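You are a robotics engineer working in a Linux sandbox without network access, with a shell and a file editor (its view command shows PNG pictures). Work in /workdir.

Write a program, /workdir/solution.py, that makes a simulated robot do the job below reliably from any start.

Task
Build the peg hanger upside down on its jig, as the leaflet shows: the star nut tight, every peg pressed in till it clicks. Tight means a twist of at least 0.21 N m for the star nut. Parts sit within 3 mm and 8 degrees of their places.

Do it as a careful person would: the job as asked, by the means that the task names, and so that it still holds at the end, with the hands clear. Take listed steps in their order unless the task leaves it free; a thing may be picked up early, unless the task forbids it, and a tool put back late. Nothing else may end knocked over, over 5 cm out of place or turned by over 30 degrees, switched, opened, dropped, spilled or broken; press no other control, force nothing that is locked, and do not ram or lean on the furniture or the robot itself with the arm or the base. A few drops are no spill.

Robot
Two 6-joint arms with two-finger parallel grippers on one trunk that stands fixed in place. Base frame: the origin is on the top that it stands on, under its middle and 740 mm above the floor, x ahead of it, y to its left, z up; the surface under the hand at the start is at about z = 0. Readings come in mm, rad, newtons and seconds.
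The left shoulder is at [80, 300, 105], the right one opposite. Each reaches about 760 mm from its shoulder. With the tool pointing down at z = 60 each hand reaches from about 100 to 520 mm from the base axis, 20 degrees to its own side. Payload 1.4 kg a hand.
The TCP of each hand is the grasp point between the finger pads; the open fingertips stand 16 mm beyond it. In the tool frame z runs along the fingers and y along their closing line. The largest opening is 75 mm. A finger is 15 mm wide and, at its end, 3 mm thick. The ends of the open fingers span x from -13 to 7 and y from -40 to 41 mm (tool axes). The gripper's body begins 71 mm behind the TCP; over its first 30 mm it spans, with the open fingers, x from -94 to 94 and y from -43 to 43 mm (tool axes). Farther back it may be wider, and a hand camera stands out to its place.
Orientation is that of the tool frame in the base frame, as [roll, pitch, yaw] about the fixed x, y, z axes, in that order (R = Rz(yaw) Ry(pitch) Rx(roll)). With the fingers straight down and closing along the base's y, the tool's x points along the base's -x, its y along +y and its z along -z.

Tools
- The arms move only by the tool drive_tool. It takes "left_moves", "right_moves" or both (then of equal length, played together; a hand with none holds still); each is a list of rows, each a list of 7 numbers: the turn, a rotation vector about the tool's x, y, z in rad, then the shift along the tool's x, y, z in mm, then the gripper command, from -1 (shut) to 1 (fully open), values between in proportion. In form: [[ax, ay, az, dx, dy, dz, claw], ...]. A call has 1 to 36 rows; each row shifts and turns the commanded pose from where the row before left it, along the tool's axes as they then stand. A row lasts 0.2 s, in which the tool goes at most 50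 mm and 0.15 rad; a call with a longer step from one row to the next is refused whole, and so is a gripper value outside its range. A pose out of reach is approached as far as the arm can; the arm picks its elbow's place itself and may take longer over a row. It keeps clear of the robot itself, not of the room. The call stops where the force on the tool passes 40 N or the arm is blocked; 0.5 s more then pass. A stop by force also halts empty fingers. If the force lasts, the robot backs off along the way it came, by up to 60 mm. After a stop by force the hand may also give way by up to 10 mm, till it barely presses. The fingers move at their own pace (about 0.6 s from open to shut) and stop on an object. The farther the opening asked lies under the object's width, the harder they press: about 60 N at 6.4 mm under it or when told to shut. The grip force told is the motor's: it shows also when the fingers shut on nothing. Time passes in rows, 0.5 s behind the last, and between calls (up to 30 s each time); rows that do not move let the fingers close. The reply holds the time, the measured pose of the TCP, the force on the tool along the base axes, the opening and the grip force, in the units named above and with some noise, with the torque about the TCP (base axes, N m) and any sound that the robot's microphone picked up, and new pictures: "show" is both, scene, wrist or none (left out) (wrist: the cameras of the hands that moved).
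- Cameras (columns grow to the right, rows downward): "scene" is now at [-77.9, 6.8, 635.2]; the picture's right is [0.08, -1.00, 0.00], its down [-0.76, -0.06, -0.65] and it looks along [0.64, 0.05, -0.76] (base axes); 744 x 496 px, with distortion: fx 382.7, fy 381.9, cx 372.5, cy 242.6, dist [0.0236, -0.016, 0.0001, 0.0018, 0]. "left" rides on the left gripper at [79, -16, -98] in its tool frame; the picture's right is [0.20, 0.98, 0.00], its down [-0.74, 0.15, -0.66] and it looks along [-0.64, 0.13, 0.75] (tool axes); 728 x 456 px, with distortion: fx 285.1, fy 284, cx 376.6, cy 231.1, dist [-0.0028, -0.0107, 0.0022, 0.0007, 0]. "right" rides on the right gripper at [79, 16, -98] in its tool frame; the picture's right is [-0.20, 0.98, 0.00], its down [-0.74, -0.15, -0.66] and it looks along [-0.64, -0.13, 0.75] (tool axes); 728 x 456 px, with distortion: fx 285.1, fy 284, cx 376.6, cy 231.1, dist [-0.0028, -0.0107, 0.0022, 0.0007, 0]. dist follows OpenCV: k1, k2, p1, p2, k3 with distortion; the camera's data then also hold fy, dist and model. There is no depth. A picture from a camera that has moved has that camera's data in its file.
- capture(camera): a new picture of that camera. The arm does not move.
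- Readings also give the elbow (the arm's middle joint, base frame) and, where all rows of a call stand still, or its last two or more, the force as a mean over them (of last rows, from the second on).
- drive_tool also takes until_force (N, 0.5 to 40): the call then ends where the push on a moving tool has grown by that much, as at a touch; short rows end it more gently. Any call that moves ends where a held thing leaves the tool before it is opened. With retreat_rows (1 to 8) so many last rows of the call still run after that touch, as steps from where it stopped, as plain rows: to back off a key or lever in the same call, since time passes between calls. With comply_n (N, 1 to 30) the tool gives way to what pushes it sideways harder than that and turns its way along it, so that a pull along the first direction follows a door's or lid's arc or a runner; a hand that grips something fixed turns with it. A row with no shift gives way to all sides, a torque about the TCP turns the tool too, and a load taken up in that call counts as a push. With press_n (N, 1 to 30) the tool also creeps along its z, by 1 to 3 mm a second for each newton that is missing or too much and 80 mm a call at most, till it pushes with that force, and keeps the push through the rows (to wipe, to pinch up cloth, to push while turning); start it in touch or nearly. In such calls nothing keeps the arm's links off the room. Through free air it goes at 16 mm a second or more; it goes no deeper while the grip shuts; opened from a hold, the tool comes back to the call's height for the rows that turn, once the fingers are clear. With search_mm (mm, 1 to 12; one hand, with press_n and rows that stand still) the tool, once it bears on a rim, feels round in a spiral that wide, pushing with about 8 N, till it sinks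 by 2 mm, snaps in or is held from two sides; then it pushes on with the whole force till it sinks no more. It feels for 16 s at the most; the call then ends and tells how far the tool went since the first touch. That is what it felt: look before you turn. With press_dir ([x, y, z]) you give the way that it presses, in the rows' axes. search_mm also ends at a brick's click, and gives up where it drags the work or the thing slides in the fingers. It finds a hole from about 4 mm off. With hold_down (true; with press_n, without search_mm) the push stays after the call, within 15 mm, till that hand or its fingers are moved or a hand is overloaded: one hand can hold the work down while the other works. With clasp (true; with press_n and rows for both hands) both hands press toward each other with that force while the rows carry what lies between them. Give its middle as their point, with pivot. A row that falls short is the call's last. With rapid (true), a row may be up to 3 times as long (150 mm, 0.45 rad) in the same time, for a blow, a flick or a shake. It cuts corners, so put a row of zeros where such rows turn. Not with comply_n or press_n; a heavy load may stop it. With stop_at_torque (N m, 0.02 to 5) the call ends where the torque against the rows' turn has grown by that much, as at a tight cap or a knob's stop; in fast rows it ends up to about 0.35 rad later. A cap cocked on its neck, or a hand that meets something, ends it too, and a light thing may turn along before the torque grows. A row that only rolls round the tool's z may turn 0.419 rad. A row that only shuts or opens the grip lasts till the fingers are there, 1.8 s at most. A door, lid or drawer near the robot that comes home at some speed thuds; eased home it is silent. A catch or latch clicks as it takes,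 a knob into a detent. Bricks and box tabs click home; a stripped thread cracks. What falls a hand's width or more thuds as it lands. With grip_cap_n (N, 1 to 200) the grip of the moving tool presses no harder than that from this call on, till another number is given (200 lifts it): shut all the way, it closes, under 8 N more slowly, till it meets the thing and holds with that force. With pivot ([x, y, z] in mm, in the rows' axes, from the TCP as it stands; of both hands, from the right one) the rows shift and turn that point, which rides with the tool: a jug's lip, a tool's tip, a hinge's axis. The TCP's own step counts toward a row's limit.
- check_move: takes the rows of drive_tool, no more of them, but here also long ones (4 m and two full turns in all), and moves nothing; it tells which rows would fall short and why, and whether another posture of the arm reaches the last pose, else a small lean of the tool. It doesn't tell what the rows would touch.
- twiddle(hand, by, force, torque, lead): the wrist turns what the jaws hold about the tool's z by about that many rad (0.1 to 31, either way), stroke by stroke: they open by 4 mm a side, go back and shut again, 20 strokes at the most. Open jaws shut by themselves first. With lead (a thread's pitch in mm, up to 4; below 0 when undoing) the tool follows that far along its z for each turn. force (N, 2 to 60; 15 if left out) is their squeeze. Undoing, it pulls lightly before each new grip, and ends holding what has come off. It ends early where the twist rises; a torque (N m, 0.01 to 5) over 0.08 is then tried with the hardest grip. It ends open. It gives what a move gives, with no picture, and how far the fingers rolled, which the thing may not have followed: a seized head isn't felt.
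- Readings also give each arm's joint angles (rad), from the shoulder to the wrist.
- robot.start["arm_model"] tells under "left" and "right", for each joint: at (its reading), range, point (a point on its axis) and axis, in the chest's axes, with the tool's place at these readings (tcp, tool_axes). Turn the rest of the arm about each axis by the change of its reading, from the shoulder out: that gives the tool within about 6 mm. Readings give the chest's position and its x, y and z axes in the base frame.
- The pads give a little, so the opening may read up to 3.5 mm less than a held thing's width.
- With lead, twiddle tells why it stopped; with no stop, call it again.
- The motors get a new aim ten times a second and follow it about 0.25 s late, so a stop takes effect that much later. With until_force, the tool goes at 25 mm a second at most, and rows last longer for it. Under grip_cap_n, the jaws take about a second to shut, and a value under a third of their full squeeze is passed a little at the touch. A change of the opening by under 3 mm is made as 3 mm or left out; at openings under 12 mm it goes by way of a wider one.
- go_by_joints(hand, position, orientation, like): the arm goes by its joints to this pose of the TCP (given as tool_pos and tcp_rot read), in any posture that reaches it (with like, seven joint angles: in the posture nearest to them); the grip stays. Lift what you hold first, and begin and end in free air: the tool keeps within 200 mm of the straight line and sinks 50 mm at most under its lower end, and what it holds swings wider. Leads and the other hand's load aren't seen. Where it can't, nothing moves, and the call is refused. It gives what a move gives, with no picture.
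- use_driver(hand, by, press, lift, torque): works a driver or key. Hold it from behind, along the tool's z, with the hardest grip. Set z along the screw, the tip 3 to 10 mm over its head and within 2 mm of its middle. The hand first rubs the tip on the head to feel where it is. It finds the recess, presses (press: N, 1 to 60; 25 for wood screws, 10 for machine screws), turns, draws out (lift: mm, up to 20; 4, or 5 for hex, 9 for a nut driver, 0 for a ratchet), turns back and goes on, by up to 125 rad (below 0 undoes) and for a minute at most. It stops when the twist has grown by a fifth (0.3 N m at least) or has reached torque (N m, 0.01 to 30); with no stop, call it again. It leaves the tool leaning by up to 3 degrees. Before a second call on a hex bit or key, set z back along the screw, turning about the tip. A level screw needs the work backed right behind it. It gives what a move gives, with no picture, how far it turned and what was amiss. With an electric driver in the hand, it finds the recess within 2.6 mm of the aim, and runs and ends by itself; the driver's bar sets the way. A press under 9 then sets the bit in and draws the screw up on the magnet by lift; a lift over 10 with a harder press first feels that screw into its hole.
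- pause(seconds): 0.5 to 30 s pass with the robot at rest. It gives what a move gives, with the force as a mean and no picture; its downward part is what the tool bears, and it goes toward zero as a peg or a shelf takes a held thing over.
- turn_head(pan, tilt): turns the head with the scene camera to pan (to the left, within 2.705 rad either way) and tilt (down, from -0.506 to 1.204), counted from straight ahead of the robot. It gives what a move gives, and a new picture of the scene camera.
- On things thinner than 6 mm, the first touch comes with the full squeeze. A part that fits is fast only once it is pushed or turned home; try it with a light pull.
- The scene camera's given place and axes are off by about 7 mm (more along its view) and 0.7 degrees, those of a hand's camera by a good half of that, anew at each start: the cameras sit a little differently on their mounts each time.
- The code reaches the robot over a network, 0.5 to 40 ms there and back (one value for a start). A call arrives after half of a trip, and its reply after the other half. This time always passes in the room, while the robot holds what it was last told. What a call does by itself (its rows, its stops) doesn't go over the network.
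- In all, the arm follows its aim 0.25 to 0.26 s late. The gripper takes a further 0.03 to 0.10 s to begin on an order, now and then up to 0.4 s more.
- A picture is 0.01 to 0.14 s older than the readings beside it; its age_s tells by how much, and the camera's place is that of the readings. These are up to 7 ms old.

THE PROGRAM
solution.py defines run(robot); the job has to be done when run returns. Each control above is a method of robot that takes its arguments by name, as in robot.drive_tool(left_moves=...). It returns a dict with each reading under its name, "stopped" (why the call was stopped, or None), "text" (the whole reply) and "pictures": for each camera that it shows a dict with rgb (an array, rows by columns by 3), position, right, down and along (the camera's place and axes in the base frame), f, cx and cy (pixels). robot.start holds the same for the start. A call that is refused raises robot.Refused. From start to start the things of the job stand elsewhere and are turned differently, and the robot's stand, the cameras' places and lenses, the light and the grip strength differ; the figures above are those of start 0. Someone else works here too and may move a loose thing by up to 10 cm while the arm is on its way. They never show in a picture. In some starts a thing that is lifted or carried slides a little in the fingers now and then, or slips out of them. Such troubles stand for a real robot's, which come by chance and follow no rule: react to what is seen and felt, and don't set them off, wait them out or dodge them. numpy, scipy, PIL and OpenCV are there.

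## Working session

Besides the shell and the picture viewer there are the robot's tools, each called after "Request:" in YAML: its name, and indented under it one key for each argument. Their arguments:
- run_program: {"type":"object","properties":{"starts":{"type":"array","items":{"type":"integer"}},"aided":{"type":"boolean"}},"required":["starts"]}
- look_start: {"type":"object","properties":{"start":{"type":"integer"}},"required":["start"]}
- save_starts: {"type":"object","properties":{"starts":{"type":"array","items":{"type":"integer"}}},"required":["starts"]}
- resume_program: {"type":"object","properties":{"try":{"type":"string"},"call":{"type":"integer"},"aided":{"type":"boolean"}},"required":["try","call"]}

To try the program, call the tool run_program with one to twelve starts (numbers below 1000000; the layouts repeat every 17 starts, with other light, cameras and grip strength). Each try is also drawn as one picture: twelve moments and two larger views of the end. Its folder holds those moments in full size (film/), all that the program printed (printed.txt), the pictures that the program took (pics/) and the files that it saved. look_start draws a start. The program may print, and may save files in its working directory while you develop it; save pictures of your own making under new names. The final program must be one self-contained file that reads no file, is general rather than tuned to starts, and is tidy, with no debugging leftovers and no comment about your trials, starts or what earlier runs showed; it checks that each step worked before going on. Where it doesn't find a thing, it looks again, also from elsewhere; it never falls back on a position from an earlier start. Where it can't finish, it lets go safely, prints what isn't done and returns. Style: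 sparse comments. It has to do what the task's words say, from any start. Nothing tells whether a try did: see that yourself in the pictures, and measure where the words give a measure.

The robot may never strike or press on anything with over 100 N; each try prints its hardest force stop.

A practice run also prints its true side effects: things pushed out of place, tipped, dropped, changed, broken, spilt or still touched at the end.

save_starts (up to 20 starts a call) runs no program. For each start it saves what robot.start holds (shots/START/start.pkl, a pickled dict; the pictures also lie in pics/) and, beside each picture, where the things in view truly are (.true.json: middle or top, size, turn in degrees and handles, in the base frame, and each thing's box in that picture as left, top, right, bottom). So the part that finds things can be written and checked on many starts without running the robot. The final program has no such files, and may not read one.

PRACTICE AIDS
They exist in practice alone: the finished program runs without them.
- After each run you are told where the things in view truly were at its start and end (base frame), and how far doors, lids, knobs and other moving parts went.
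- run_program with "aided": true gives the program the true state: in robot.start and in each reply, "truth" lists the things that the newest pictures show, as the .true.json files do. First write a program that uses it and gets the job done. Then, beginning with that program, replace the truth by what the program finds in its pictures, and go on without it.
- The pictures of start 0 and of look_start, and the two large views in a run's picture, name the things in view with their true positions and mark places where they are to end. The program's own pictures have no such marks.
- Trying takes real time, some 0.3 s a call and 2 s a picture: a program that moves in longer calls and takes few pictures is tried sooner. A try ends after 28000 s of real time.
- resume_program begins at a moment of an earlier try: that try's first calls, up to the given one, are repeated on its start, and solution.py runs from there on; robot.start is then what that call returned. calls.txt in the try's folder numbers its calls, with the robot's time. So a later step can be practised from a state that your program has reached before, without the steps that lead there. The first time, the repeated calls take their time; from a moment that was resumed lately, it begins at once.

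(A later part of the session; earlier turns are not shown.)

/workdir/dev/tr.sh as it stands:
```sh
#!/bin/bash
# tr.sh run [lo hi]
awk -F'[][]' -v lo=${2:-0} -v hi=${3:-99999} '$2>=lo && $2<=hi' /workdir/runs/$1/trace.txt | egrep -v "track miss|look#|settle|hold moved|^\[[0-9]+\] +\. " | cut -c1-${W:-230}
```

```bash
cd /workdir && dev/tr.sh 023_start23; dev/tr.sh 023_start28 | tail -48
```

```text
[8] survey hub[318, 46, 0]45 jig[318, 46, 0]45 leaflet[557, 100, 0]4 stand[290, -201, 0]36 yellow[248, -232, 15]36 yellow[259, -159, 15]36 yellow[363, -213, 15]36 yellow[301, -129, 15]36 red[217, -190, 15]36 red[332, -171, 15]36 r
[15] calibrated right [ 0.1  0.1  0.5 -1.1 -0.3 -2.4] [ 5.7  4.1 -3.7  0.2  0.2 -0.0] hub [324.9  52.8] 45.1
[23] calibrated left [-0.8 -0.3  0.5 -2.3  2.6  2.7] [-2.8  1.8  3.8  0.2  0.2 -0.1] hub [328.5  50.2] 44.7
[23] SEEK bar[329, 50, 0]-1 
[54] seek ends None bar[179, 486, 0]-17
[54] PICK left bar[343, 371, 0]170 lean 10 w 16 at [38.0 -0.0 18.5] heading 180 real 98
[81]    feel_in left -0.2
[84]    seated bar [-0.4 -1.0 -0.3 -0.0  0.1  0.3]
[84] PICK left bar[229, 246, 0]-3 lean 5 w 16 at [34.5  0.0 18.0] heading 0 real 126
[89] TROUBLE the hanger arm is not where it was
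[89] SEEK bar[229, 246, 0]-3 
[94] seek ends None bar[282, 259, 0]-2
[94] PICK left bar[179, 483, 0]-17 lean 10 w 16 at [34.0  0.0 18.5] heading 0 real 139
[133]    feel_in left 0.3
[136]    seated bar [ 0.6 -1.6  0.2  0.3  0.1 -0.2]
[136] MAKE_WAY bar[187, 304, 0]-9 
[136] PICK left bar[187, 304, 0]-9 lean -20 w 16 at [49.1  0.0 21.0] heading 0 real 177
[148] PUT DOWN [215.5 273.6   0.0] 45 0
[159] make_way ends None bar[216, 274, 0]45
[162] PICK left bar[217, 272, 0]45 lean 5 w 16 at [34.5  0.0 18.0] heading 0 real 204
[190]    feel_in left 0.6
[193]    seated bar [ 0.4 -0.6  0.5  0.0  0.0 -0.0]
[193] PICK left bar[281, 260, 0]-2 lean 25 w 16 at [32.6  0.0 19.0] heading 0 real 237
[228]    feel_in left 0.1
[231]    seated bar [ 0.6  1.2 -0.2  0.2 -0.2  0.0]
[231] PICK left disc[476, 314, 0]-11 lean 15 w 26 at [-2.2 -1.3 23.4] heading 30 real 275
[261]    feel_in left 17.2
[261] TROUBLE the lock disc does not go down on its seat
[281]    feel_in left 16.7
[281] TROUBLE the lock disc does not go down on its seat
[304]    feel_in left 0.3
[307]    seated disc [ 1.3  0.3  0.1 -0.0 -0.0  0.1]
[307] PICK right nut[540, -147, 0]100 lean 25 w 33 at [ 0.0  3.4 19.0] heading -90 real 343
[333]    feel_in left 8.1
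[336]    seated nut [ 0.6  0.1  8.4 -0.3 -0.3 -0.4]
[336] SPANNER left 20 17 -103 h 8.4
[444]    ASSEMBLY screwed False 1.2 hu[ 0.1 -0.0 -0.0]-3.6 ba[ 2.3 26.9 93.8]-0.2 ba[-27.5   2.1  93.8]-0.4 ba[ -2.1 -26.3  93.8]-2.9 di[  0.2   0.6 107.6]-29.9 nu[ -0.2  -0.4 126.3]4.6 ba[26.6 -1.7 93.8]-2.1
[446] STRAIGHTEN bar[311, 71, 94]135 
[458] straighten ends None bar[311, 71, 94]131
[458] STRAIGHTEN bar[307, 33, 94]-136 
[473] straighten ends None bar[308, 33, 94]-138
[473] STRAIGHTEN bar[348, 68, 94]42 
[486] straighten ends None bar[348, 68, 94]41
[533]    ASSEMBLY screwed True 0.2 hu[0.1 0.0 0.0]-3.7 ba[ 2.3 26.8 93.8]-3.8 ba[-27.1   2.2  93.8]-2.7 ba[ -2.1 -26.2  93.8]-2.7 di[  0.1   0.8 107.6]-29.8 nu[ -0.1  -0.2 125.3]-9.2 ba[26.5 -1.7 93.9]-3.2
[541]    ASSEMBLY squared hu[ 0.5 -0.9 -0.0]-0.1 ba[ 1.0 26.9 93.8]-0.5 ba[-26.7  -0.3  94.0]0.5 ba[ -1.5 -27.0  93.9]1.1 di[  0.8  -0.7 107.7]-26.1 nu[  0.4  -1.4 125.6]1.4 ba[26.8 -1.2 93.9]-0.4
[544] PICK right yellow[252, -225, 15]124 lean 35 w 16 at [ 4.3 -0.0 30.5] heading 180 real 800
[591]     drive_tool None ['heard: snap']
[593]    PRESS True height 0.5
[595] PICK right yellow[263, -155, 15]125 lean 20 w 13.7 at [ 0.0  3.0 31.4] heading -90 real 893
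[642]     drive_tool None ['heard: snap']
[644]    PRESS True height -0.4
[646] PICK right yellow[367, -208, 15]125 lean 15 w 16 at [ 2.5 -0.0 31.7] heading 180 real 978
[689]     drive_tool None ['heard: snap']
[691]    PRESS True height 0.3
[693] PICK right yellow[308, -123, 15]123 lean 30 w 13.7 at [ 0.0  3.9 30.8] heading -90 real 1050
[731]     drive_tool None ['heard: snap']
[733]    PRESS True height 0.3
[735] PICK left red[222, -182, 15]125 lean 25 w 16 at [ 3.4 -0.0 24.5] heading 180 real 1113
[780]     drive_tool None ['heard: snap']
[782]    PRESS True height 0.3
[784] PICK right red[338, -166, 15]126 lean 25 w 11.75 at [ 0.0  3.4 24.5] heading -90 real 1176
[830]     drive_tool None ['heard: snap']
[832]    PRESS True height 0.8
[834] PICK right red[293, -195, 15]-56 lean 20 w 11.75 at [-0.0 -3.0 24.8] heading 90 real 1242
[875]     drive_tool None ['heard: snap']
[877]    PRESS True height 0.3
[879] PICK right red[280, -268, 15]125 lean 15 w 16 at [ 2.5 -0.0 25.0] heading 180 real 1306
[920]     drive_tool None ['heard: snap']
[922]    PRESS True height 0.1
[924] PICK right green[323, -239, 15]124 lean 25 w 13.7 at [ 0.0  3.4 28.0] heading -90 real 1370
[966]     drive_tool None ['heard: snap']
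[968]    PRESS True height 0.2
[971]    ASSEMBLY end hu[-0.1 -0.1  0.0]2.1 ye3.1 ye3.7 ye2.9 ye2.4 re3.3 re2.6 re3.5 re3.0 gr1.9 ba[-0.9 26.7 93.9]2.7 ba[-27.1  -1.3  93.7]3.1 ba[  0.7 -26.9  93.9]3.7 di[  0.4   0.4 107.6]-26.0 nu[  0.2  -0.1 125.6]5.8 ba[26.7 
[971] real 1445
[810] PICK right red[220, -210, 15]52 lean 20 w 11.75 at [ 0.0  3.0 24.8] heading -90 real 1171
[849]     drive_tool None ['heard: snap']
[851]    PRESS True height 0.8
[853] MAKE_WAY red[156, -295, 15]51 
[853] PICK left red[156, -295, 15]51 lean 50 w 16 at [ 5.2 -0.0 30.4] heading 180 real 1227
[857] TROUBLE the red peg is not where it was
[857] SEEK red[156, -295, 15]51 
[859] follow_stand True stand[226, -283, 0]-128
[871] seek ends None red[156, -297, 15]52
[871] MAKE_WAY red[156, -297, 15]52 fell
[871] PICK left red[156, -297, 15]52 lean 50 w 16 at [ 5.2 -0.0 30.4] heading 180 real 1246
[875] TROUBLE the red peg is not where it was
[875] SEEK red[156, -297, 15]52 fell
[893] seek ends None red[156, -296, 14]52
[893] MAKE_WAY red[156, -296, 14]52 fell
[893] PICK left red[156, -296, 14]52 lean 50 w 16 at [ 5.2 -0.0 30.4] heading 180 real 1270
[897] TROUBLE the red peg is not where it was
[897] SEEK red[156, -296, 14]52 fell
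[915] seek ends None red[155, -296, 15]-135
[915] MAKE_WAY red[155, -296, 15]-135 fell
[915] PICK right red[155, -296, 15]-135 lean 5 w 11.75 at [-0.0 -1.5 33.2] heading 90 real 1294
[921]     drive_tool None ["right hand out of reach, approached as far as the arm can: row 7 (row 7: the arm would meet the robot's body; short by 8.0 mm and 0.0 rad)"]
[921] TROUBLE the right arm was stopped on its way
[923] MAKE_WAY red[156, -296, 17]-128 fell
[923] PICK left red[156, -296, 17]-128 lean 50 w 16 at [-5.2  0.0 30.4] heading 0 real 1301
[928] TROUBLE the red peg is not where it was
[928] SEEK red[156, -296, 17]-128 fell
[946] seek ends None red[156, -296, 13]54
[946] MAKE_WAY red[156, -296, 13]54 fell
[946] PICK left red[156, -296, 13]54 lean 50 w 16 at [ 5.2 -0.0 30.4] heading 180 real 1327
[950] TROUBLE the red peg is not where it was
[950] SEEK red[156, -296, 13]54 fell
[968] seek ends None red[155, -296, 15]-132
[968] MAKE_WAY red[155, -296, 15]-132 fell
[968] PICK right red[155, -296, 15]-132 lean 5 w 11.75 at [-0.0 -1.5 33.2] heading 90 real 1353
[974]     drive_tool None ["right hand out of reach, approached as far as the arm can: row 7 (row 7: the arm would meet the robot's body; short by 7.0 mm and 0.0 rad)"]
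[974] TROUBLE the right arm was stopped on its way
[976] MAKE_WAY red[156, -296, 16]-129 fell
[976] PICK left red[156, -296, 16]-129 lean 50 w 16 at [-5.2  0.0 30.4] heading 0 real 1360
[981] TROUBLE the red peg is not where it was
[981] SEEK red[156, -296, 16]-129 fell
[999] seek ends None red[154, -298, 15]-142/tilt4
[999] MAKE_WAY red[154, -298, 15]-142/tilt4 fell
[999] PICK right red[154, -298, 15]-142/tilt4 lean 5 w 11.75 at [-0.0 -1.5 33.2] heading 90 real 1385
[1005]     drive_tool None ["right hand out of reach, approached as far as the arm can: row 6 (row 6: the arm would meet the robot's body; short by 4.0 mm and 0.0 rad)"]
[1005] TROUBLE the right arm was stopped on its way
[1009]    ASSEMBLY end hu[ 0.2  0.8 -0.1]-0.4 ye0.6 ye-0.2 ye-0.7 ye-0.5 re0.8 re-0.6 re-0.1 ba[-26.4   0.7  93.9]0.7 ba[26.4 -0.3 93.7]-0.4 ba[ -0.7 -25.5  93.8]-0.1 di[  0.5   0.9 107.5]14.6 nu[  0.5   0.2 125.8]1.6 ba[ 0.7 27.7
[1009] real 1391
```

```bash
cd /workdir && dev/tr.sh 023_start20; W=420 dev/tr.sh 023_start15 | head -40; W=420 dev/tr.sh 023_start16 | head
```

```text
[3] survey hub[317, -247, 0]45 jig[317, -247, 0]45 leaflet[550, -153, 0]-1 stand[298, -521, 0]10 yellow[358, -563, 15]10 yellow[340, -461, 15]10 yellow[289, -470, 15]10 yellow[247, -530, 15]10 red[349, -512, 15]10 red[256, -581, 1
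[10] calibrated right [ 0.4  0.0 -0.0 -1.5 -1.3  2.2] [ 2.2 -0.3  3.5  0.0  0.1 -0.3] hub [ 328.4 -252.1] 45.1
[18] calibrated left [ 1.2  0.7  0.5  1.7 -0.3 -2.4] [-6.2  6.1 -4.7 -0.0  0.1 -0.2] hub [ 324.9 -246.4] 46.5
[21] PICK right bar[395, 81, 0]179 lean 10 w 16 at [38.0 -0.0 18.5] heading 180 real 31
[50]    feel_in left 0.1
[53]    seated bar [-0.4  0.8  0.1  0.1 -0.1 -0.1]
[53] PICK right bar[272, 26, 0]0 lean 10 w 16 at [34.0  0.0 18.5] heading 0 real 66
[84]    feel_in left -0.0
[87]    seated bar [ 0.2 -1.0 -0.1 -0.1 -0.1  0.2]
[87] PICK right bar[241, 181, 0]2 lean 30 w 16 at [32.1  0.0 18.9] heading 0 real 98
[115]    feel_in left 0.2
[118]    seated bar [ 0.8 -0.6  0.1 -0.2 -0.0  0.2]
[118] MAKE_WAY bar[262, -116, 0]4 
[118] DRAG bar[262, -116, 0]4 
[131] drag ends True bar[219, -41, 0]3
[131] make_way ends None bar[219, -41, 0]3
[135] PICK right bar[222, -44, 0]4 lean -20 w 16 at [49.1  0.0 21.0] heading 0 real 162
[162]    feel_in left 0.9
[165]    seated bar [-0.7  1.4  0.8  0.4  0.3 -0.3]
[165] PICK right disc[461, -55, 0]16 lean 15 w 26 at [-2.5  0.0 23.4] heading 0 real 200
[196]    feel_in left 0.1
[199]    seated disc [ 0.8 -0.7  0.2 -0.2 -0.1 -0.1]
[199] PICK right nut[502, -444, 0]82 lean 15 w 33 at [ 0.0  2.5 18.8] heading -90 real 238
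[224]    feel_in left 7.4
[227]    seated nut [ 0.1 -0.5  7.8 -0.3 -0.2  0.4]
[227] SPANNER right 10 71 -49 h 7.8
[350]    ASSEMBLY screwed False 1.1 hu[ 0.1 -0.1 -0.0]-0.8 ba[ 2.1 26.3 93.8]-3.9 ba[-26.2   2.0  93.8]-0.8 ba[ -2.2 -27.4  93.8]0.1 ba[27.1 -2.3 93.9]-0.6 di[  0.9  -0.5 107.4]-39.9 nu[  0.1  -0.5 126.2]-3.5
[352] STRAIGHTEN bar[307, -226, 94]133 
[364] straighten ends None bar[308, -226, 94]137
[364] STRAIGHTEN bar[306, -263, 94]-135 
[376] straighten ends None bar[306, -263, 94]-133
[376] STRAIGHTEN bar[345, -227, 94]46 
[390] straighten ends None bar[346, -227, 94]47
[424]    ASSEMBLY screwed True 0.3 hu[ 0.1 -0.0 -0.0]0.1 ba[ 2.3 26.5 93.8]0.2 ba[-26.3   2.2  93.8]0.3 ba[ -2.3 -27.3  93.8]-0.2 ba[27.0 -2.3 93.8]0.2 di[  0.9  -0.4 107.5]-39.9 nu[ -0.1  -0.3 125.4]-13.9
[435]    ASSEMBLY squared hu[ 0.2 -0.3 -0.0]-2.6 ba[ 2.0 26.0 93.8]1.3 ba[-26.1   1.5  93.9]1.4 ba[ -1.5 -28.5  93.8]0.8 ba[27.3 -2.0 93.9]0.8 di[  1.1  -0.5 107.6]-38.1 nu[  0.5  -0.6 125.3]-3.8
[438] PICK right yellow[379, -565, 15]101 lean 15 w 13.7 at [ 0.0  2.5 31.7] heading -90 real 687
[480]     drive_tool None ['heard: snap']
[482]    PRESS True height 0.6
[484] PICK right yellow[357, -463, 15]102 lean 15 w 13.7 at [ 0.0  2.5 31.7] heading -90 real 762
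[526]     drive_tool None ['heard: snap']
[528]    PRESS True height 0.1
[530] PICK right yellow[306, -476, 15]100 lean 15 w 13.7 at [ 0.0  2.5 31.7] heading -90 real 837
[570]     drive_tool None ['heard: snap']
[572]    PRESS True height -0.2
[574] PICK right yellow[266, -537, 15]101 lean 15 w 16 at [ 2.5 -0.0 31.7] heading 180 real 911
[615]     drive_tool None ['heard: snap']
[617]    PRESS True height 0.2
[619] PICK right red[315, -528, 15]102 lean 20 w 11.75 at [ 0.0  3.0 24.8] heading -90 real 988
[700]     drive_tool None ['heard: snap']
[702]    PRESS True height 0.1
[704] PICK right red[368, -516, 15]100 lean 15 w 11.75 at [ 0.0  2.5 32.8] heading -90 real 1119
[744]     drive_tool None ['heard: snap']
[746]    PRESS True height 0.1
[748] PICK right red[277, -587, 15]100 lean 20 w 16 at [ 3.0 -0.0 24.8] heading 180 real 1175
[804]     drive_tool None ['heard: snap']
[806]    PRESS True height 1.1
[808] PICK right red[255, -485, 15]101 lean 15 w 11.75 at [ 0.0  2.5 32.8] heading -90 real 1256
[848]     drive_tool None ['heard: snap']
[850]    PRESS True height 0.6
[852] PICK right green[328, -579, 15]102 lean 20 w 13.7 at [ 0.0  3.0 28.3] heading -90 real 1321
[913]     drive_tool None ['heard: snap']
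[915]    PRESS True height -0.2
[918]    ASSEMBLY end hu[ 0.2 -0.4  0.0]-2.1 ye2.1 ye2.6 ye1.8 ye2.4 re2.2 re2.4 re1.9 re2.7 gr-1.9 ba[ 1.6 26.2 93.8]1.9 ba[-25.4   1.5  93.9]2.5 ba[ -1.1 -27.5  93.8]1.6 ba[27.7 -2.1 93.9]2.1 di[  1.2  -0.5 107.6]-37.8 nu[  0.2 
[918] real 1425
[4] survey hub[321, 92, 0]0 jig[321, 92, 0]0 leaflet[464, -101, 0]-50 stand[167, -74, 0]78 yellow[207, -135, 15]78 yellow[116, -63, 15]78 yellow[229, -34, 15]78 yellow[178, -23, 15]78 red[106, -114, 15]78 red[218, -84, 15]78 red[167, -74, 15]78 red[127, -12, 15]78 green[156, -125, 15]78 bar[466, 236, 0]-44 bar[500, 282, 0]-38 bar[578, 327, 0]-45 disc[660, 128, 0]-0 nut[248, -215, 0]24 bar[557, -17, 0]-140
[11] calibrated right [-0.1  0.2  0.7  1.3  1.4  1.2] [-1.8  3.6  1.2  0.3  0.1  0.1] hub [323.1  96.8] 0.5
[19] calibrated left [-0.6 -0.2  0.8 -0.3  0.9 -0.2] [-1.4  3.0  5.0  0.5  0.3 -0.1] hub [332.0  91.1] -0.6
[34] TROUBLE the hanger arm is not where it seemed to be
[34] SEEK bar[563, -23, 0]-141 
[90] TROUBLE the hanger arm is not to be found
[90] SEEK bar[563, -23, 0]-141 fell
[107] seek ends None bar[559, -25, 16]165/tilt170
[107] PICK left bar[478, 232, 0]-45 lean 10 w 16 at [34.0  0.0 18.5] heading 0 real 187
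[160]    feel_in left -0.3
[163]    seated bar [-1.1  0.3 -0.4 -0.1 -0.1  0.1]
[163] PICK left bar[513, 275, 0]-39 lean 15 w 16 at [33.5  0.0 18.8] heading 0 real 237
[191]    feel_in left 0.3
[194]    seated bar [0.3 0.1 0.3 0.2 0.1 0.2]
[194] PICK left bar[678, 232, 0]135 lean 40 w 16 at [40.6 -0.0 18.3] heading 180 real 265
[221]    feel_in left -0.0
[224]    seated bar [-0.9  0.2  0.0 -0.0  0.1 -0.0]
[224] MAKE_WAY bar[548, -29, 19]-170/tilt162 fell
[224] TROUBLE no hand can get at the hanger arm
[224] MAKE_WAY bar[548, -29, 19]-170/tilt162 fell
[224] TROUBLE no hand can get at the hanger arm
[224] MAKE_WAY bar[548, -29, 19]-170/tilt162 fell
[224] TROUBLE no hand can get at the hanger arm
[224] MAKE_WAY bar[548, -29, 19]-170/tilt162 fell
[224] TROUBLE no hand can get at the hanger arm
[224] MAKE_WAY bar[548, -29, 19]-170/tilt162 fell
[224] TROUBLE no hand can get at the hanger arm
[224] MAKE_WAY bar[548, -29, 19]-170/tilt162 fell
[224] TROUBLE no hand can get at the hanger arm
[224] MAKE_WAY bar[548, -29, 19]-170/tilt162 fell
[224] TROUBLE no hand can get at the hanger arm
[224] MAKE_WAY bar[548, -29, 19]-170/tilt162 fell
[224] TROUBLE no hand can get at the hanger arm
[224] MAKE_WAY bar[548, -29, 19]-170/tilt162 fell
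[224] TROUBLE no hand can get at the hanger arm
[224] MAKE_WAY bar[548, -29, 19]-170/tilt162 fell
[224] TROUBLE no hand can get at the hanger arm
[224] MAKE_WAY bar[548, -29, 19]-170/tilt162 fell
[224] TROUBLE no hand can get at the hanger arm
[225]    ASSEMBLY end hu[1.0 0.4 0.0]-0.1 ba[  0.4 -25.9  93.8]0.4 ba[27.5  0.9 93.8]-0.1 ba[-25.4   0.6  93.8]-0.5
[4] survey hub[401, 165, 0]-0 jig[401, 165, 0]-0 leaflet[510, -77, 0]-44 stand[235, 32, 0]64 yellow[259, -38, 15]64 yellow[189, 54, 15]64 yellow[305, 55, 15]64 yellow[258, 78, 15]64 red[282, 9, 15]64 red[166, 8, 15]64 red[235, 32, 15]64 red[211, 101, 15]64 green[213, -15, 15]64 bar[522, 462, 0]-70 bar[573, 475, 0]-41 bar[636, 493, 0]-31 disc[739, 202, 0]-0 nut[377, -102, 0]43 bar[920, 29, 0]45
[11] calibrated right [ 0.7 -0.4  0.5 -2.7 -1.5  1.4] [ 2.3  3.7  2.5 -0.1  0.2 -0.1] hub [411.6 162.9] 0.4
[19] calibrated left [ 1.6  0.7 -0.0  3.1  1.6  1.9] [-1.4 -0.9 -5.0  0.2 -0.2  0.1] hub [397.4 173.4] 2.0
[23] TROUBLE out of reach
[24] TROUBLE out of reach
[25] TROUBLE out of reach
[26] TROUBLE out of reach
[27] TROUBLE out of reach
[28] TROUBLE out of reach
[29] TROUBLE out of reach
```

```bash
cd /workdir; ls; wc -l src/*.py; cat build.sh; cat src/a_geom.py src/b_shapes.py
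```

```text
build.sh
dev
pics
runs
shots
solution.py
src
start0
   172 src/a_geom.py
   230 src/b_shapes.py
   305 src/c_vision.py
   303 src/d_arm.py
   219 src/e_plan.py
   351 src/f_eyes.py
   310 src/g_job.py
   388 src/h_main.py
  2278 total
#!/bin/bash
# build.sh [experiment.py]
cd /workdir
if [ -n "$1" ]; then cat src/*.py dev/trace.py "$1" > solution.py; else cat src/*.py > solution.py; fi
python -c "compile(open('/workdir/solution.py').read(),'s','exec')"
"""Builds the peg hanger on its jig. Lengths are in mm, angles in rad, poses are 4 x 4 matrices."""
import copy
import functools
import itertools
import re

import cv2
import numpy as np
from scipy.optimize import linear_sum_assignment
from scipy.spatial import ConvexHull
from scipy.spatial.transform import Rotation

DEG = np.pi / 180
UP = np.array([0., 0, 1])
HANDS = ('left', 'right')


# ---------------------------------------------------------------- geometry

def rx(a):
    c, s = np.cos(a), np.sin(a)
    return np.array([[1, 0, 0], [0, c, -s], [0, s, c]])


def ry(a):
    c, s = np.cos(a), np.sin(a)
    return np.array([[c, 0, s], [0, 1, 0], [-s, 0, c]])


def rz(a):
    c, s = np.cos(a), np.sin(a)
    return np.array([[c, -s, 0], [s, c, 0], [0, 0, 1]])


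def pose(p=(0, 0, 0), R=None):
    T = np.eye(4)
    T[:3, 3] = p
    if R is not None:
        T[:3, :3] = R
    return T


def inv(T):
    return pose(-T[:3, :3].T @ T[:3, 3], T[:3, :3].T)


def apply(T, X):
    return np.asarray(X, float) @ T[:3, :3].T + T[:3, 3]


def shifted(T, d):
    return pose(T[:3, 3] + d, T[:3, :3])


def rotvec(R):
    return Rotation.from_matrix(R).as_rotvec()


def rotmat(v):
    return cv2.Rodrigues(np.asarray(v, float))[0]


def nudged(T, v):
    """T moved by v = (shift, turn), given in its own axes."""
    return T @ pose(v[:3], rotmat(v[3:]))


def offset(A, B):
    """The v for which nudged(A, v) is B."""
    D = inv(A) @ B
    return np.r_[D[:3, 3], rotvec(D[:3, :3])]


def apart(A, B):
    """The shift and the turn from A to B, in the room's axes."""
    return np.r_[B[:3, 3] - A[:3, 3], rotvec(B[:3, :3] @ A[:3, :3].T)]


def blend(A, B, s):
    return nudged(A, s * offset(A, B))


def wrap(a, period=2 * np.pi):
    return (a + period / 2) % period - period / 2


def yaw_of(T):
    return np.arctan2(T[1, 0] - T[0, 1], T[0, 0] + T[1, 1])


def tilt_of(T):
    return np.arccos(np.clip(T[2, 2], -1, 1))


def upright(x, y, z=0., yaw=0.):
    return pose((x, y, z), rz(yaw))


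def unit(v):
    v = np.asarray(v, float)
    return v / np.maximum(np.linalg.norm(v, axis=-1, keepdims=True), 1e-12)


def norm(v):
    return np.linalg.norm(v, axis=-1)


# ---------------------------------------------------------------- arm kinematics

BASE = {'left': np.array([60., 300, 0]), 'right': np.array([60., -300, 0])}
SIDE = {'left': 1., 'right': -1.}
FLIP = np.diag([-1., 1, -1])
Q_LOW = np.array([-2.55, -1.535, -1.08, -3.106, -1.535, -2.059])
Q_HIGH = np.array([2.55, 2.059, 1.483, -0.035, 1.535, 2.059])
STIFFNESS = np.array([80., 80, 80, 10, 10, 10])
UPPER, FORE, FORE_ANGLE = 264., np.hypot(245, 60), np.arctan2(245, 60)


def chain(hand, q):
    """A point and the axis of each joint, and the pose of the TCP."""
    R = rz(q[0])
    points, axes = [BASE[hand]], [UP]
    p = BASE[hand] + R @ [20, 0, 105]
    for i, link in ((1, [0, 0, UPPER]), (2, [245, 0, 60]), (3, [0, 0, -74])):
        points.append(p)
        axes.append(R[:, 1])
        R = R @ ry(q[i])
        p = p + R @ link
    points += [p, p]
    axes.append(R[:, 0])
    R = R @ rx(q[4])
    axes.append(R[:, 2])
    R = R @ rz(q[5])
    return np.array(points), np.array(axes), pose(p + R @ [-44, 0, -166.3], R @ FLIP)


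def forward(hand, q):
    return chain(hand, q)[2]


def jacobian(hand, q, at=None):
    points, axes, T = chain(hand, q)
    return np.vstack([np.cross(axes, (T[:3, 3] if at is None else at) - points).T, axes.T])


def inverse(hand, T):
    """Joint angles for a pose of the TCP; beyond reach the elbow's angle comes out past its limit."""
    w = apply(T, [-44, 0, -166.3]) - BASE[hand]
    q1 = np.arctan2(w[1], w[0])
    M = rz(-q1) @ T[:3, :3] @ FLIP
    pitch = np.arctan2(M[0, 2], M[2, 2])
    x = np.hypot(w[0], w[1]) - 20 + 74 * np.sin(pitch)
    z = w[2] - 105 + 74 * np.cos(pitch)
    c = (x * x + z * z - UPPER ** 2 - FORE ** 2) / (2 * UPPER * FORE)
    bend = np.arccos(np.clip(c, -1, 1)) - max(c - 1, 0)
    q2 = np.arctan2(x, z) - np.arctan2(FORE * np.sin(bend), UPPER + FORE * np.cos(bend))
    q3 = bend - FORE_ANGLE
    return np.array([q1, q2, q3, pitch - q2 - q3, np.arcsin(np.clip(-M[1, 2], -1, 1)), np.arctan2(M[1, 0], M[1, 1])])


def press_lead(hand, q):
    """How far the joints' commands have to lead for each newton with which the TCP presses down."""
    return -jacobian(hand, q)[2] / 1000 / STIFFNESS


def joint_room(q):
    return min(np.min(q - Q_LOW), np.min(Q_HIGH - q))


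def pointing(heading, lean):
    """Tool axes with the fingers leaning from straight down toward the heading, closing level."""
    return rz(heading) @ ry(-lean) @ FLIP


# ---------------------------------------------------------------- shapes of the parts

def ring(r, count, centre=(0, 0)):
    a = np.arange(count) * 2 * np.pi / count
    return np.c_[r * np.cos(a), r * np.sin(a)] + centre


def rounded(x0, x1, y0, y1, r, count=4):
    a = np.linspace(0, np.pi / 2, count + 1)
    corners = ((x1 - r, y1 - r), (x0 + r, y1 - r), (x0 + r, y0 + r), (x1 - r, y0 + r))
    return np.vstack([np.c_[np.cos(a + k * np.pi / 2), np.sin(a + k * np.pi / 2)] * r + c for k, c in enumerate(corners)])


def oblong(x0, x1, y0, y1):
    return np.array([[x1, y1], [x0, y1], [x0, y0], [x1, y0]], float)


def at_level(outline, z):
    return np.c_[outline, np.full(len(outline), z)]


class Shape:
    """Points along the edges of a part, and the convex solids that hide what lies behind them."""
    PLANES = 18

    def __init__(self, colour, spacing=1.5):
        self.colour, self.step = colour, spacing
        self.rows, self.hulls, self.blocks = [], [], []

    def edge(self, a, b, n1, n2, T, weight=1., inner=0):
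        length = norm(b - a)
        count = max(1, round(length / self.step + 0.013))
        if weight > 0:
            smooth = np.dot(n1, n2) > 0.85
            rest = np.r_[T[:3, :3] @ (b - a) / length, T[:3, :3] @ n1, T[:3, :3] @ n2, smooth, length / count, weight, inner]
            s = (np.arange(count)[:, None] + 0.5) / count
            self.rows.append(np.c_[apply(T, a + s * (b - a)), np.tile(rest, (count, 1))])

    def solid(self, corners, T=np.eye(4)):
        self.hulls.append(apply(T, corners))

    def loft(self, loops, T=np.eye(4), foot=1., top=1., weight=1.):
        """Edges of a closed skin over anticlockwise loops of points, from the lowest up."""
        loops = np.array(loops)
        ahead = np.roll(loops, -1, 1)
        sides = unit(np.cross(ahead[1:] - loops[:-1], loops[1:] - ahead[:-1]))
        faces = np.concatenate([np.broadcast_to(-UP, sides[:1].shape), sides, np.broadcast_to(UP, sides[:1].shape)])
        for k, i in itertools.product(range(len(loops)), range(loops.shape[1])):
            part = foot if k == 0 else top if k == len(loops) - 1 else 1
            self.edge(loops[k, i], ahead[k, i], faces[k, i], faces[k + 1, i], T, weight * part)
            if k:
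                self.edge(loops[k - 1, i], loops[k, i], sides[k - 1, i - 1], sides[k - 1, i], T, weight)

    def prism(self, outline, z0, z1, T=np.eye(4), solid=None, **weights):
        self.loft([at_level(outline, z0), at_level(outline, z1)], T, **weights)
        solid = outline if solid is None else solid
        if len(solid):
            self.solid(np.vstack([at_level(solid, z0), at_level(solid, z1)]), T)

    def lathe(self, profile, centre=(0, 0), T=np.eye(4), **weights):
        """A round body from (radius, z) pairs."""
        wide = max(r for r, _ in profile)
        count = 24 if wide < 14 else 96
        self.loft([at_level(ring(r * (1 + 3.3 / count ** 2), count, centre), z) for r, z in profile], T, **weights)
        (r0, z0), (r1, z1) = profile[0], profile[-1]
        z1 -= (wide - r1) / 2
        self.solid(np.vstack([at_level(ring(wide, 16, centre), z) for z in (z0 + (wide - r0) / 2, z1)]), T)

    def hole(self, r, z, centre=(0, 0), T=np.eye(4), weight=1.):
        rim = at_level(ring(r * 1.008, 20, centre), z)
        for a, b in zip(rim, np.roll(rim, -1, 0)):
            self.edge(a, b, UP, unit(np.r_[centre, z] - (a + b) / 2), T, weight, inner=1)

    def block(self, x0, x1, half, z0, z1, corner=0., T=np.eye(4)):
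        """A box with rounded upright edges that the arms have to keep clear of."""
        self.blocks.append((T @ pose(((x0 + x1) / 2, 0, (z0 + z1) / 2)), ((x1 - x0) / 2, half, (z1 - z0) / 2, corner)))

    def post(self, r, z0, z1, x=0., T=np.eye(4)):
        self.block(x - r, x + r, r, z0, z1, r, T)

    def done(self, balls=()):
        self.balls = np.array(balls, float).reshape(-1, 4)
        self.corners = np.vstack(self.hulls)
        self.middle = (self.corners.min(0) + self.corners.max(0)) / 2
        rows = np.vstack(self.rows)
        self.points, self.tangents, self.normal1, self.normal2 = (rows[:, k:k + 3] for k in (0, 3, 6, 9))
        self.smooth, self.spacing, self.weight, self.inner = rows[:, 12] > 0, rows[:, 13], rows[:, 14], rows[:, 15]
        self.rank = np.arange(len(rows)) * 0.618034 % 1
        planes = []
        for corners in self.hulls:
            eq = np.unique(ConvexHull(corners).equations.round(6), axis=0)
            planes.append(np.resize(eq, (self.PLANES, 4)) + [0, 0, 0, 0.2])
        centres = np.array([(c.min(0) + c.max(0)) / 2 for c in self.hulls])
        self.solids = np.array(planes), centres, np.array([norm(c - m).max() for c, m in zip(self.hulls, centres)])
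        return self


JIG_Z, PLATE_Z, STUD_Z, PIN_AT, PIN_HEIGHT = 88.2, 93., 139.3, 27., 12.1
BAR_TOP, SOCKET_TOP, SOCKET_AT = 13.4, 17.6, {'yellow': 63.1, 'red': 123.2}
DISC_TOP, NUT_TOP, STEM = 17.8, 32.7, 10.
BAR_SEAT, DISC_SEAT, NUT_SEAT, PITCH = 93.8, 107.5, 125.1, 1.25
PEG_HEIGHT = {'yellow': 65.3, 'red': 48.7, 'green': 57.4}
PEG_WIDTH = {'yellow': 13.7, 'red': 11.75, 'green': 13.7}
STEM_RADIUS = {'yellow': 2.95, 'red': 2.2, 'green': 3.7}
STAND_TOP, STAND_PITCH = 15., 52.
QUARTERS = [upright(0, 0, 0, k * np.pi / 2) for k in range(4)]


def hub_shape():
    s = Shape('teal')
    s.lathe([(43.75, PLATE_Z - 4.6), (43.75, PLATE_Z)], foot=.3)
    s.lathe([(3.7, PLATE_Z), (3.7, STUD_Z - 1.2), (2.7, STUD_Z)], foot=.3)
    s.post(44, JIG_Z, PLATE_Z)
    s.post(4, PLATE_Z, STUD_Z)
    for T in QUARTERS:
        top = PLATE_Z + PIN_HEIGHT
        s.lathe([(2.8, PLATE_Z), (2.8, top - 1), (2, top)], (PIN_AT, 0), T, foot=.5)
        for y0, y1 in ((9.35, 12), (-12, -9.35)):
            s.prism(oblong(31.85, 41.05, y0, y1), PLATE_Z, PLATE_Z + 8.3, T, foot=.5)
        s.post(3, PLATE_Z, top, PIN_AT, T)
        s.block(32, 41, 12, PLATE_Z, PLATE_Z + 8.3, T=T)
    return s.done()


def jig_shape():
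    s, askew = Shape('wood', 3), upright(0, 0, 0, np.pi / 4)
    outline = np.vstack([apply(askew @ T, [[130.4, -102.3, 0], [130.4, 102.3, 0]])[:, :2] for T in QUARTERS])
    s.prism(outline, JIG_Z - 14, JIG_Z, foot=.3, weight=.5)
    s.block(-131, 131, 131, 0, JIG_Z, 40, askew)
    for T in QUARTERS:
        s.prism(oblong(65.25, 159.9, -13.65, 13.65), JIG_Z, PLATE_Z - .15, T, foot=.3, weight=.5)
        s.block(65, 160, 14, JIG_Z, PLATE_Z, T=T)
    return s.done()


def bar_shape():
    s = Shape('white')
    s.prism(rounded(-11.15, 135, -8, 8, 4.4, 3), 0, BAR_TOP, foot=.5)
    s.hole(3.5, BAR_TOP, weight=2)
    for colour, x in SOCKET_AT.items():
        s.lathe([(7.85, BAR_TOP), (7.85, SOCKET_TOP)], (x, 0), foot=.3)
        s.hole(STEM_RADIUS[colour] + .45, SOCKET_TOP, (x, 0), weight=2)
    s.block(-11, 135, 8, 0, SOCKET_TOP, 4)
    return s.done([(x, 0, 8, 10) for x in np.linspace(-3, 127, 12)])


def disc_shape():
    s = Shape('teal')
    s.lathe([(40, 0), (40, 4.6)], foot=.5)
    s.lathe([(13, 4.6), (13, DISC_TOP)], foot=.5)
    s.hole(4.45, DISC_TOP, weight=2)
    s.post(40, 0, 5)
    s.post(13, 5, DISC_TOP)
    return s.done([(x, y, 3, 6) for x, y in np.vstack([ring(35, 18), ring(22, 10)])] + [(0, 0, 9, 12)])


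def nut_shape():
    s = Shape('white', 1.2)
    star = 16.78 + np.cos(np.arange(72) * np.pi / 6)[:, None]
    s.loft([at_level(ring(1, 72) * (star - cut), z) for cut, z in ((0, 0), (0, 19.1), (1, 20.1))], foot=.5)
    s.solid(np.vstack([at_level(ring(17.2, 6), z) for z in (0, 19.8)]))
    s.lathe([(8.95, 20.1), (8.95, NUT_TOP)], foot=.3)
    s.hole(4.15, NUT_TOP, weight=2)
    s.post(18, 0, 20.3)
    s.post(9, 20.3, NUT_TOP)
    return s.done([(x, y, 9, 11) for x, y in ring(9, 6)] + [(0, 0, 25, 10)])


def peg_shape(colour):
    """The origin is under the flange; x stands square on the two flat faces."""
    s, height, half, r = Shape(colour, 1.2), PEG_HEIGHT[colour], PEG_WIDTH[colour] / 2, STEM_RADIUS[colour]
    side = [(y, 4.1 + k * (height - 4.1)) for y, k in ((8.8, 0), (7.5, .48), (6.2, .69), (2.35, 1))]
    other = [(-y, z) for y, z in side[::-1]]
    crotch = 4.1 + .49 * (height - 4.1)
    outline = side + [(0, height - 2.7)] + other + [(-5.4, 4.1), (-1.7, crotch), (1.7, crotch), (5.4, 4.1)]
    solid = side[:3] + [(2.4, height - 2.7), (-2.4, height - 2.7)] + other[1:]
    s.prism(np.array(outline), -half, half, pose(R=np.roll(np.eye(3), 1, 0)), np.array(solid))
    s.lathe([(7.25, 0), (7.25, 5.2)], foot=.5)
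    s.lathe([(r - .7, -STEM), (r, .8 - STEM), (r, 0)], top=0, weight=2)
    s.block(-7, 7, 9, 0, .7 * height)
    s.block(-7, 7, 5, .7 * height, height)
    return s.done([(0, 0, z, 9) for z in np.linspace(7, height - 7, 5)] + [(0, 0, 3 - STEM, 3)])


def stand_shape():
    s = Shape('wood', 3)
    s.prism(rounded(-78, 78, -78, 78, 4.8, 3), 0, STAND_TOP, foot=.3, weight=.5)
    s.block(-78, 78, 78, 0, STAND_TOP)
    return s.done()


SHEET = pose(R=ry(25 * DEG))


def leaflet_shape():
    """The origin is the middle of the sheet's foot; it leans back along x."""
    s = Shape('white', 4)
    s.prism(oblong(0, 3, -210, 210), 0, 297, SHEET, weight=.5)
    s.block(-5, 40, 215, 0, 302, T=SHEET)
    s.block(60, 200, 215, 0, 100)
    return s.done()


def finger_shape(side):
    s = Shape('dark', 2)
    levels = ((-38, -54.1, 4.85, 2.4, 18.3), (-12.9, -31.2, 5, 1.1, 7.7), (13.5, -7, 5.1, -.3, 2.9))
    loops = [at_level(oblong(x0, x1, *sorted((side * y0, side * y1))), z) for z, x0, x1, y0, y1 in levels]
    s.loft(loops, foot=0)
    root = [(x, side * y, z) for x in (-90, 6) for y in (3, 27) for z in (-60, -80)]
    for corners in (np.vstack(loops[1:]), np.vstack(loops[:2]), np.vstack([loops[0], root])):
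        s.solid(corners)
    return s.done()


SHAPES = dict(hub=hub_shape(), jig=jig_shape(), bar=bar_shape(), disc=disc_shape(), nut=nut_shape(),
              stand=stand_shape(), leaflet=leaflet_shape(), **{c: peg_shape(c) for c in PEG_HEIGHT})
FINGERS = {side: finger_shape(side) for side in (1, -1)}


def resting_on_table(kind, R):
    return pose(-UP * (SHAPES[kind].corners @ R[2]).min(), R)


def rests_of(kind):
    """The ways in which a part can lie on a level surface."""
    turns = dict(bar=[rx(k * np.pi / 2) for k in range(4)], disc=[rx(0), rx(np.pi)],
                 nut=[rx(0), rx(np.pi), ry(90 * DEG) @ rz(30 * DEG)]).get(kind, [ry(91 * DEG), rx(-92.6 * DEG)])
    return [resting_on_table(kind, R) for R in turns]
```

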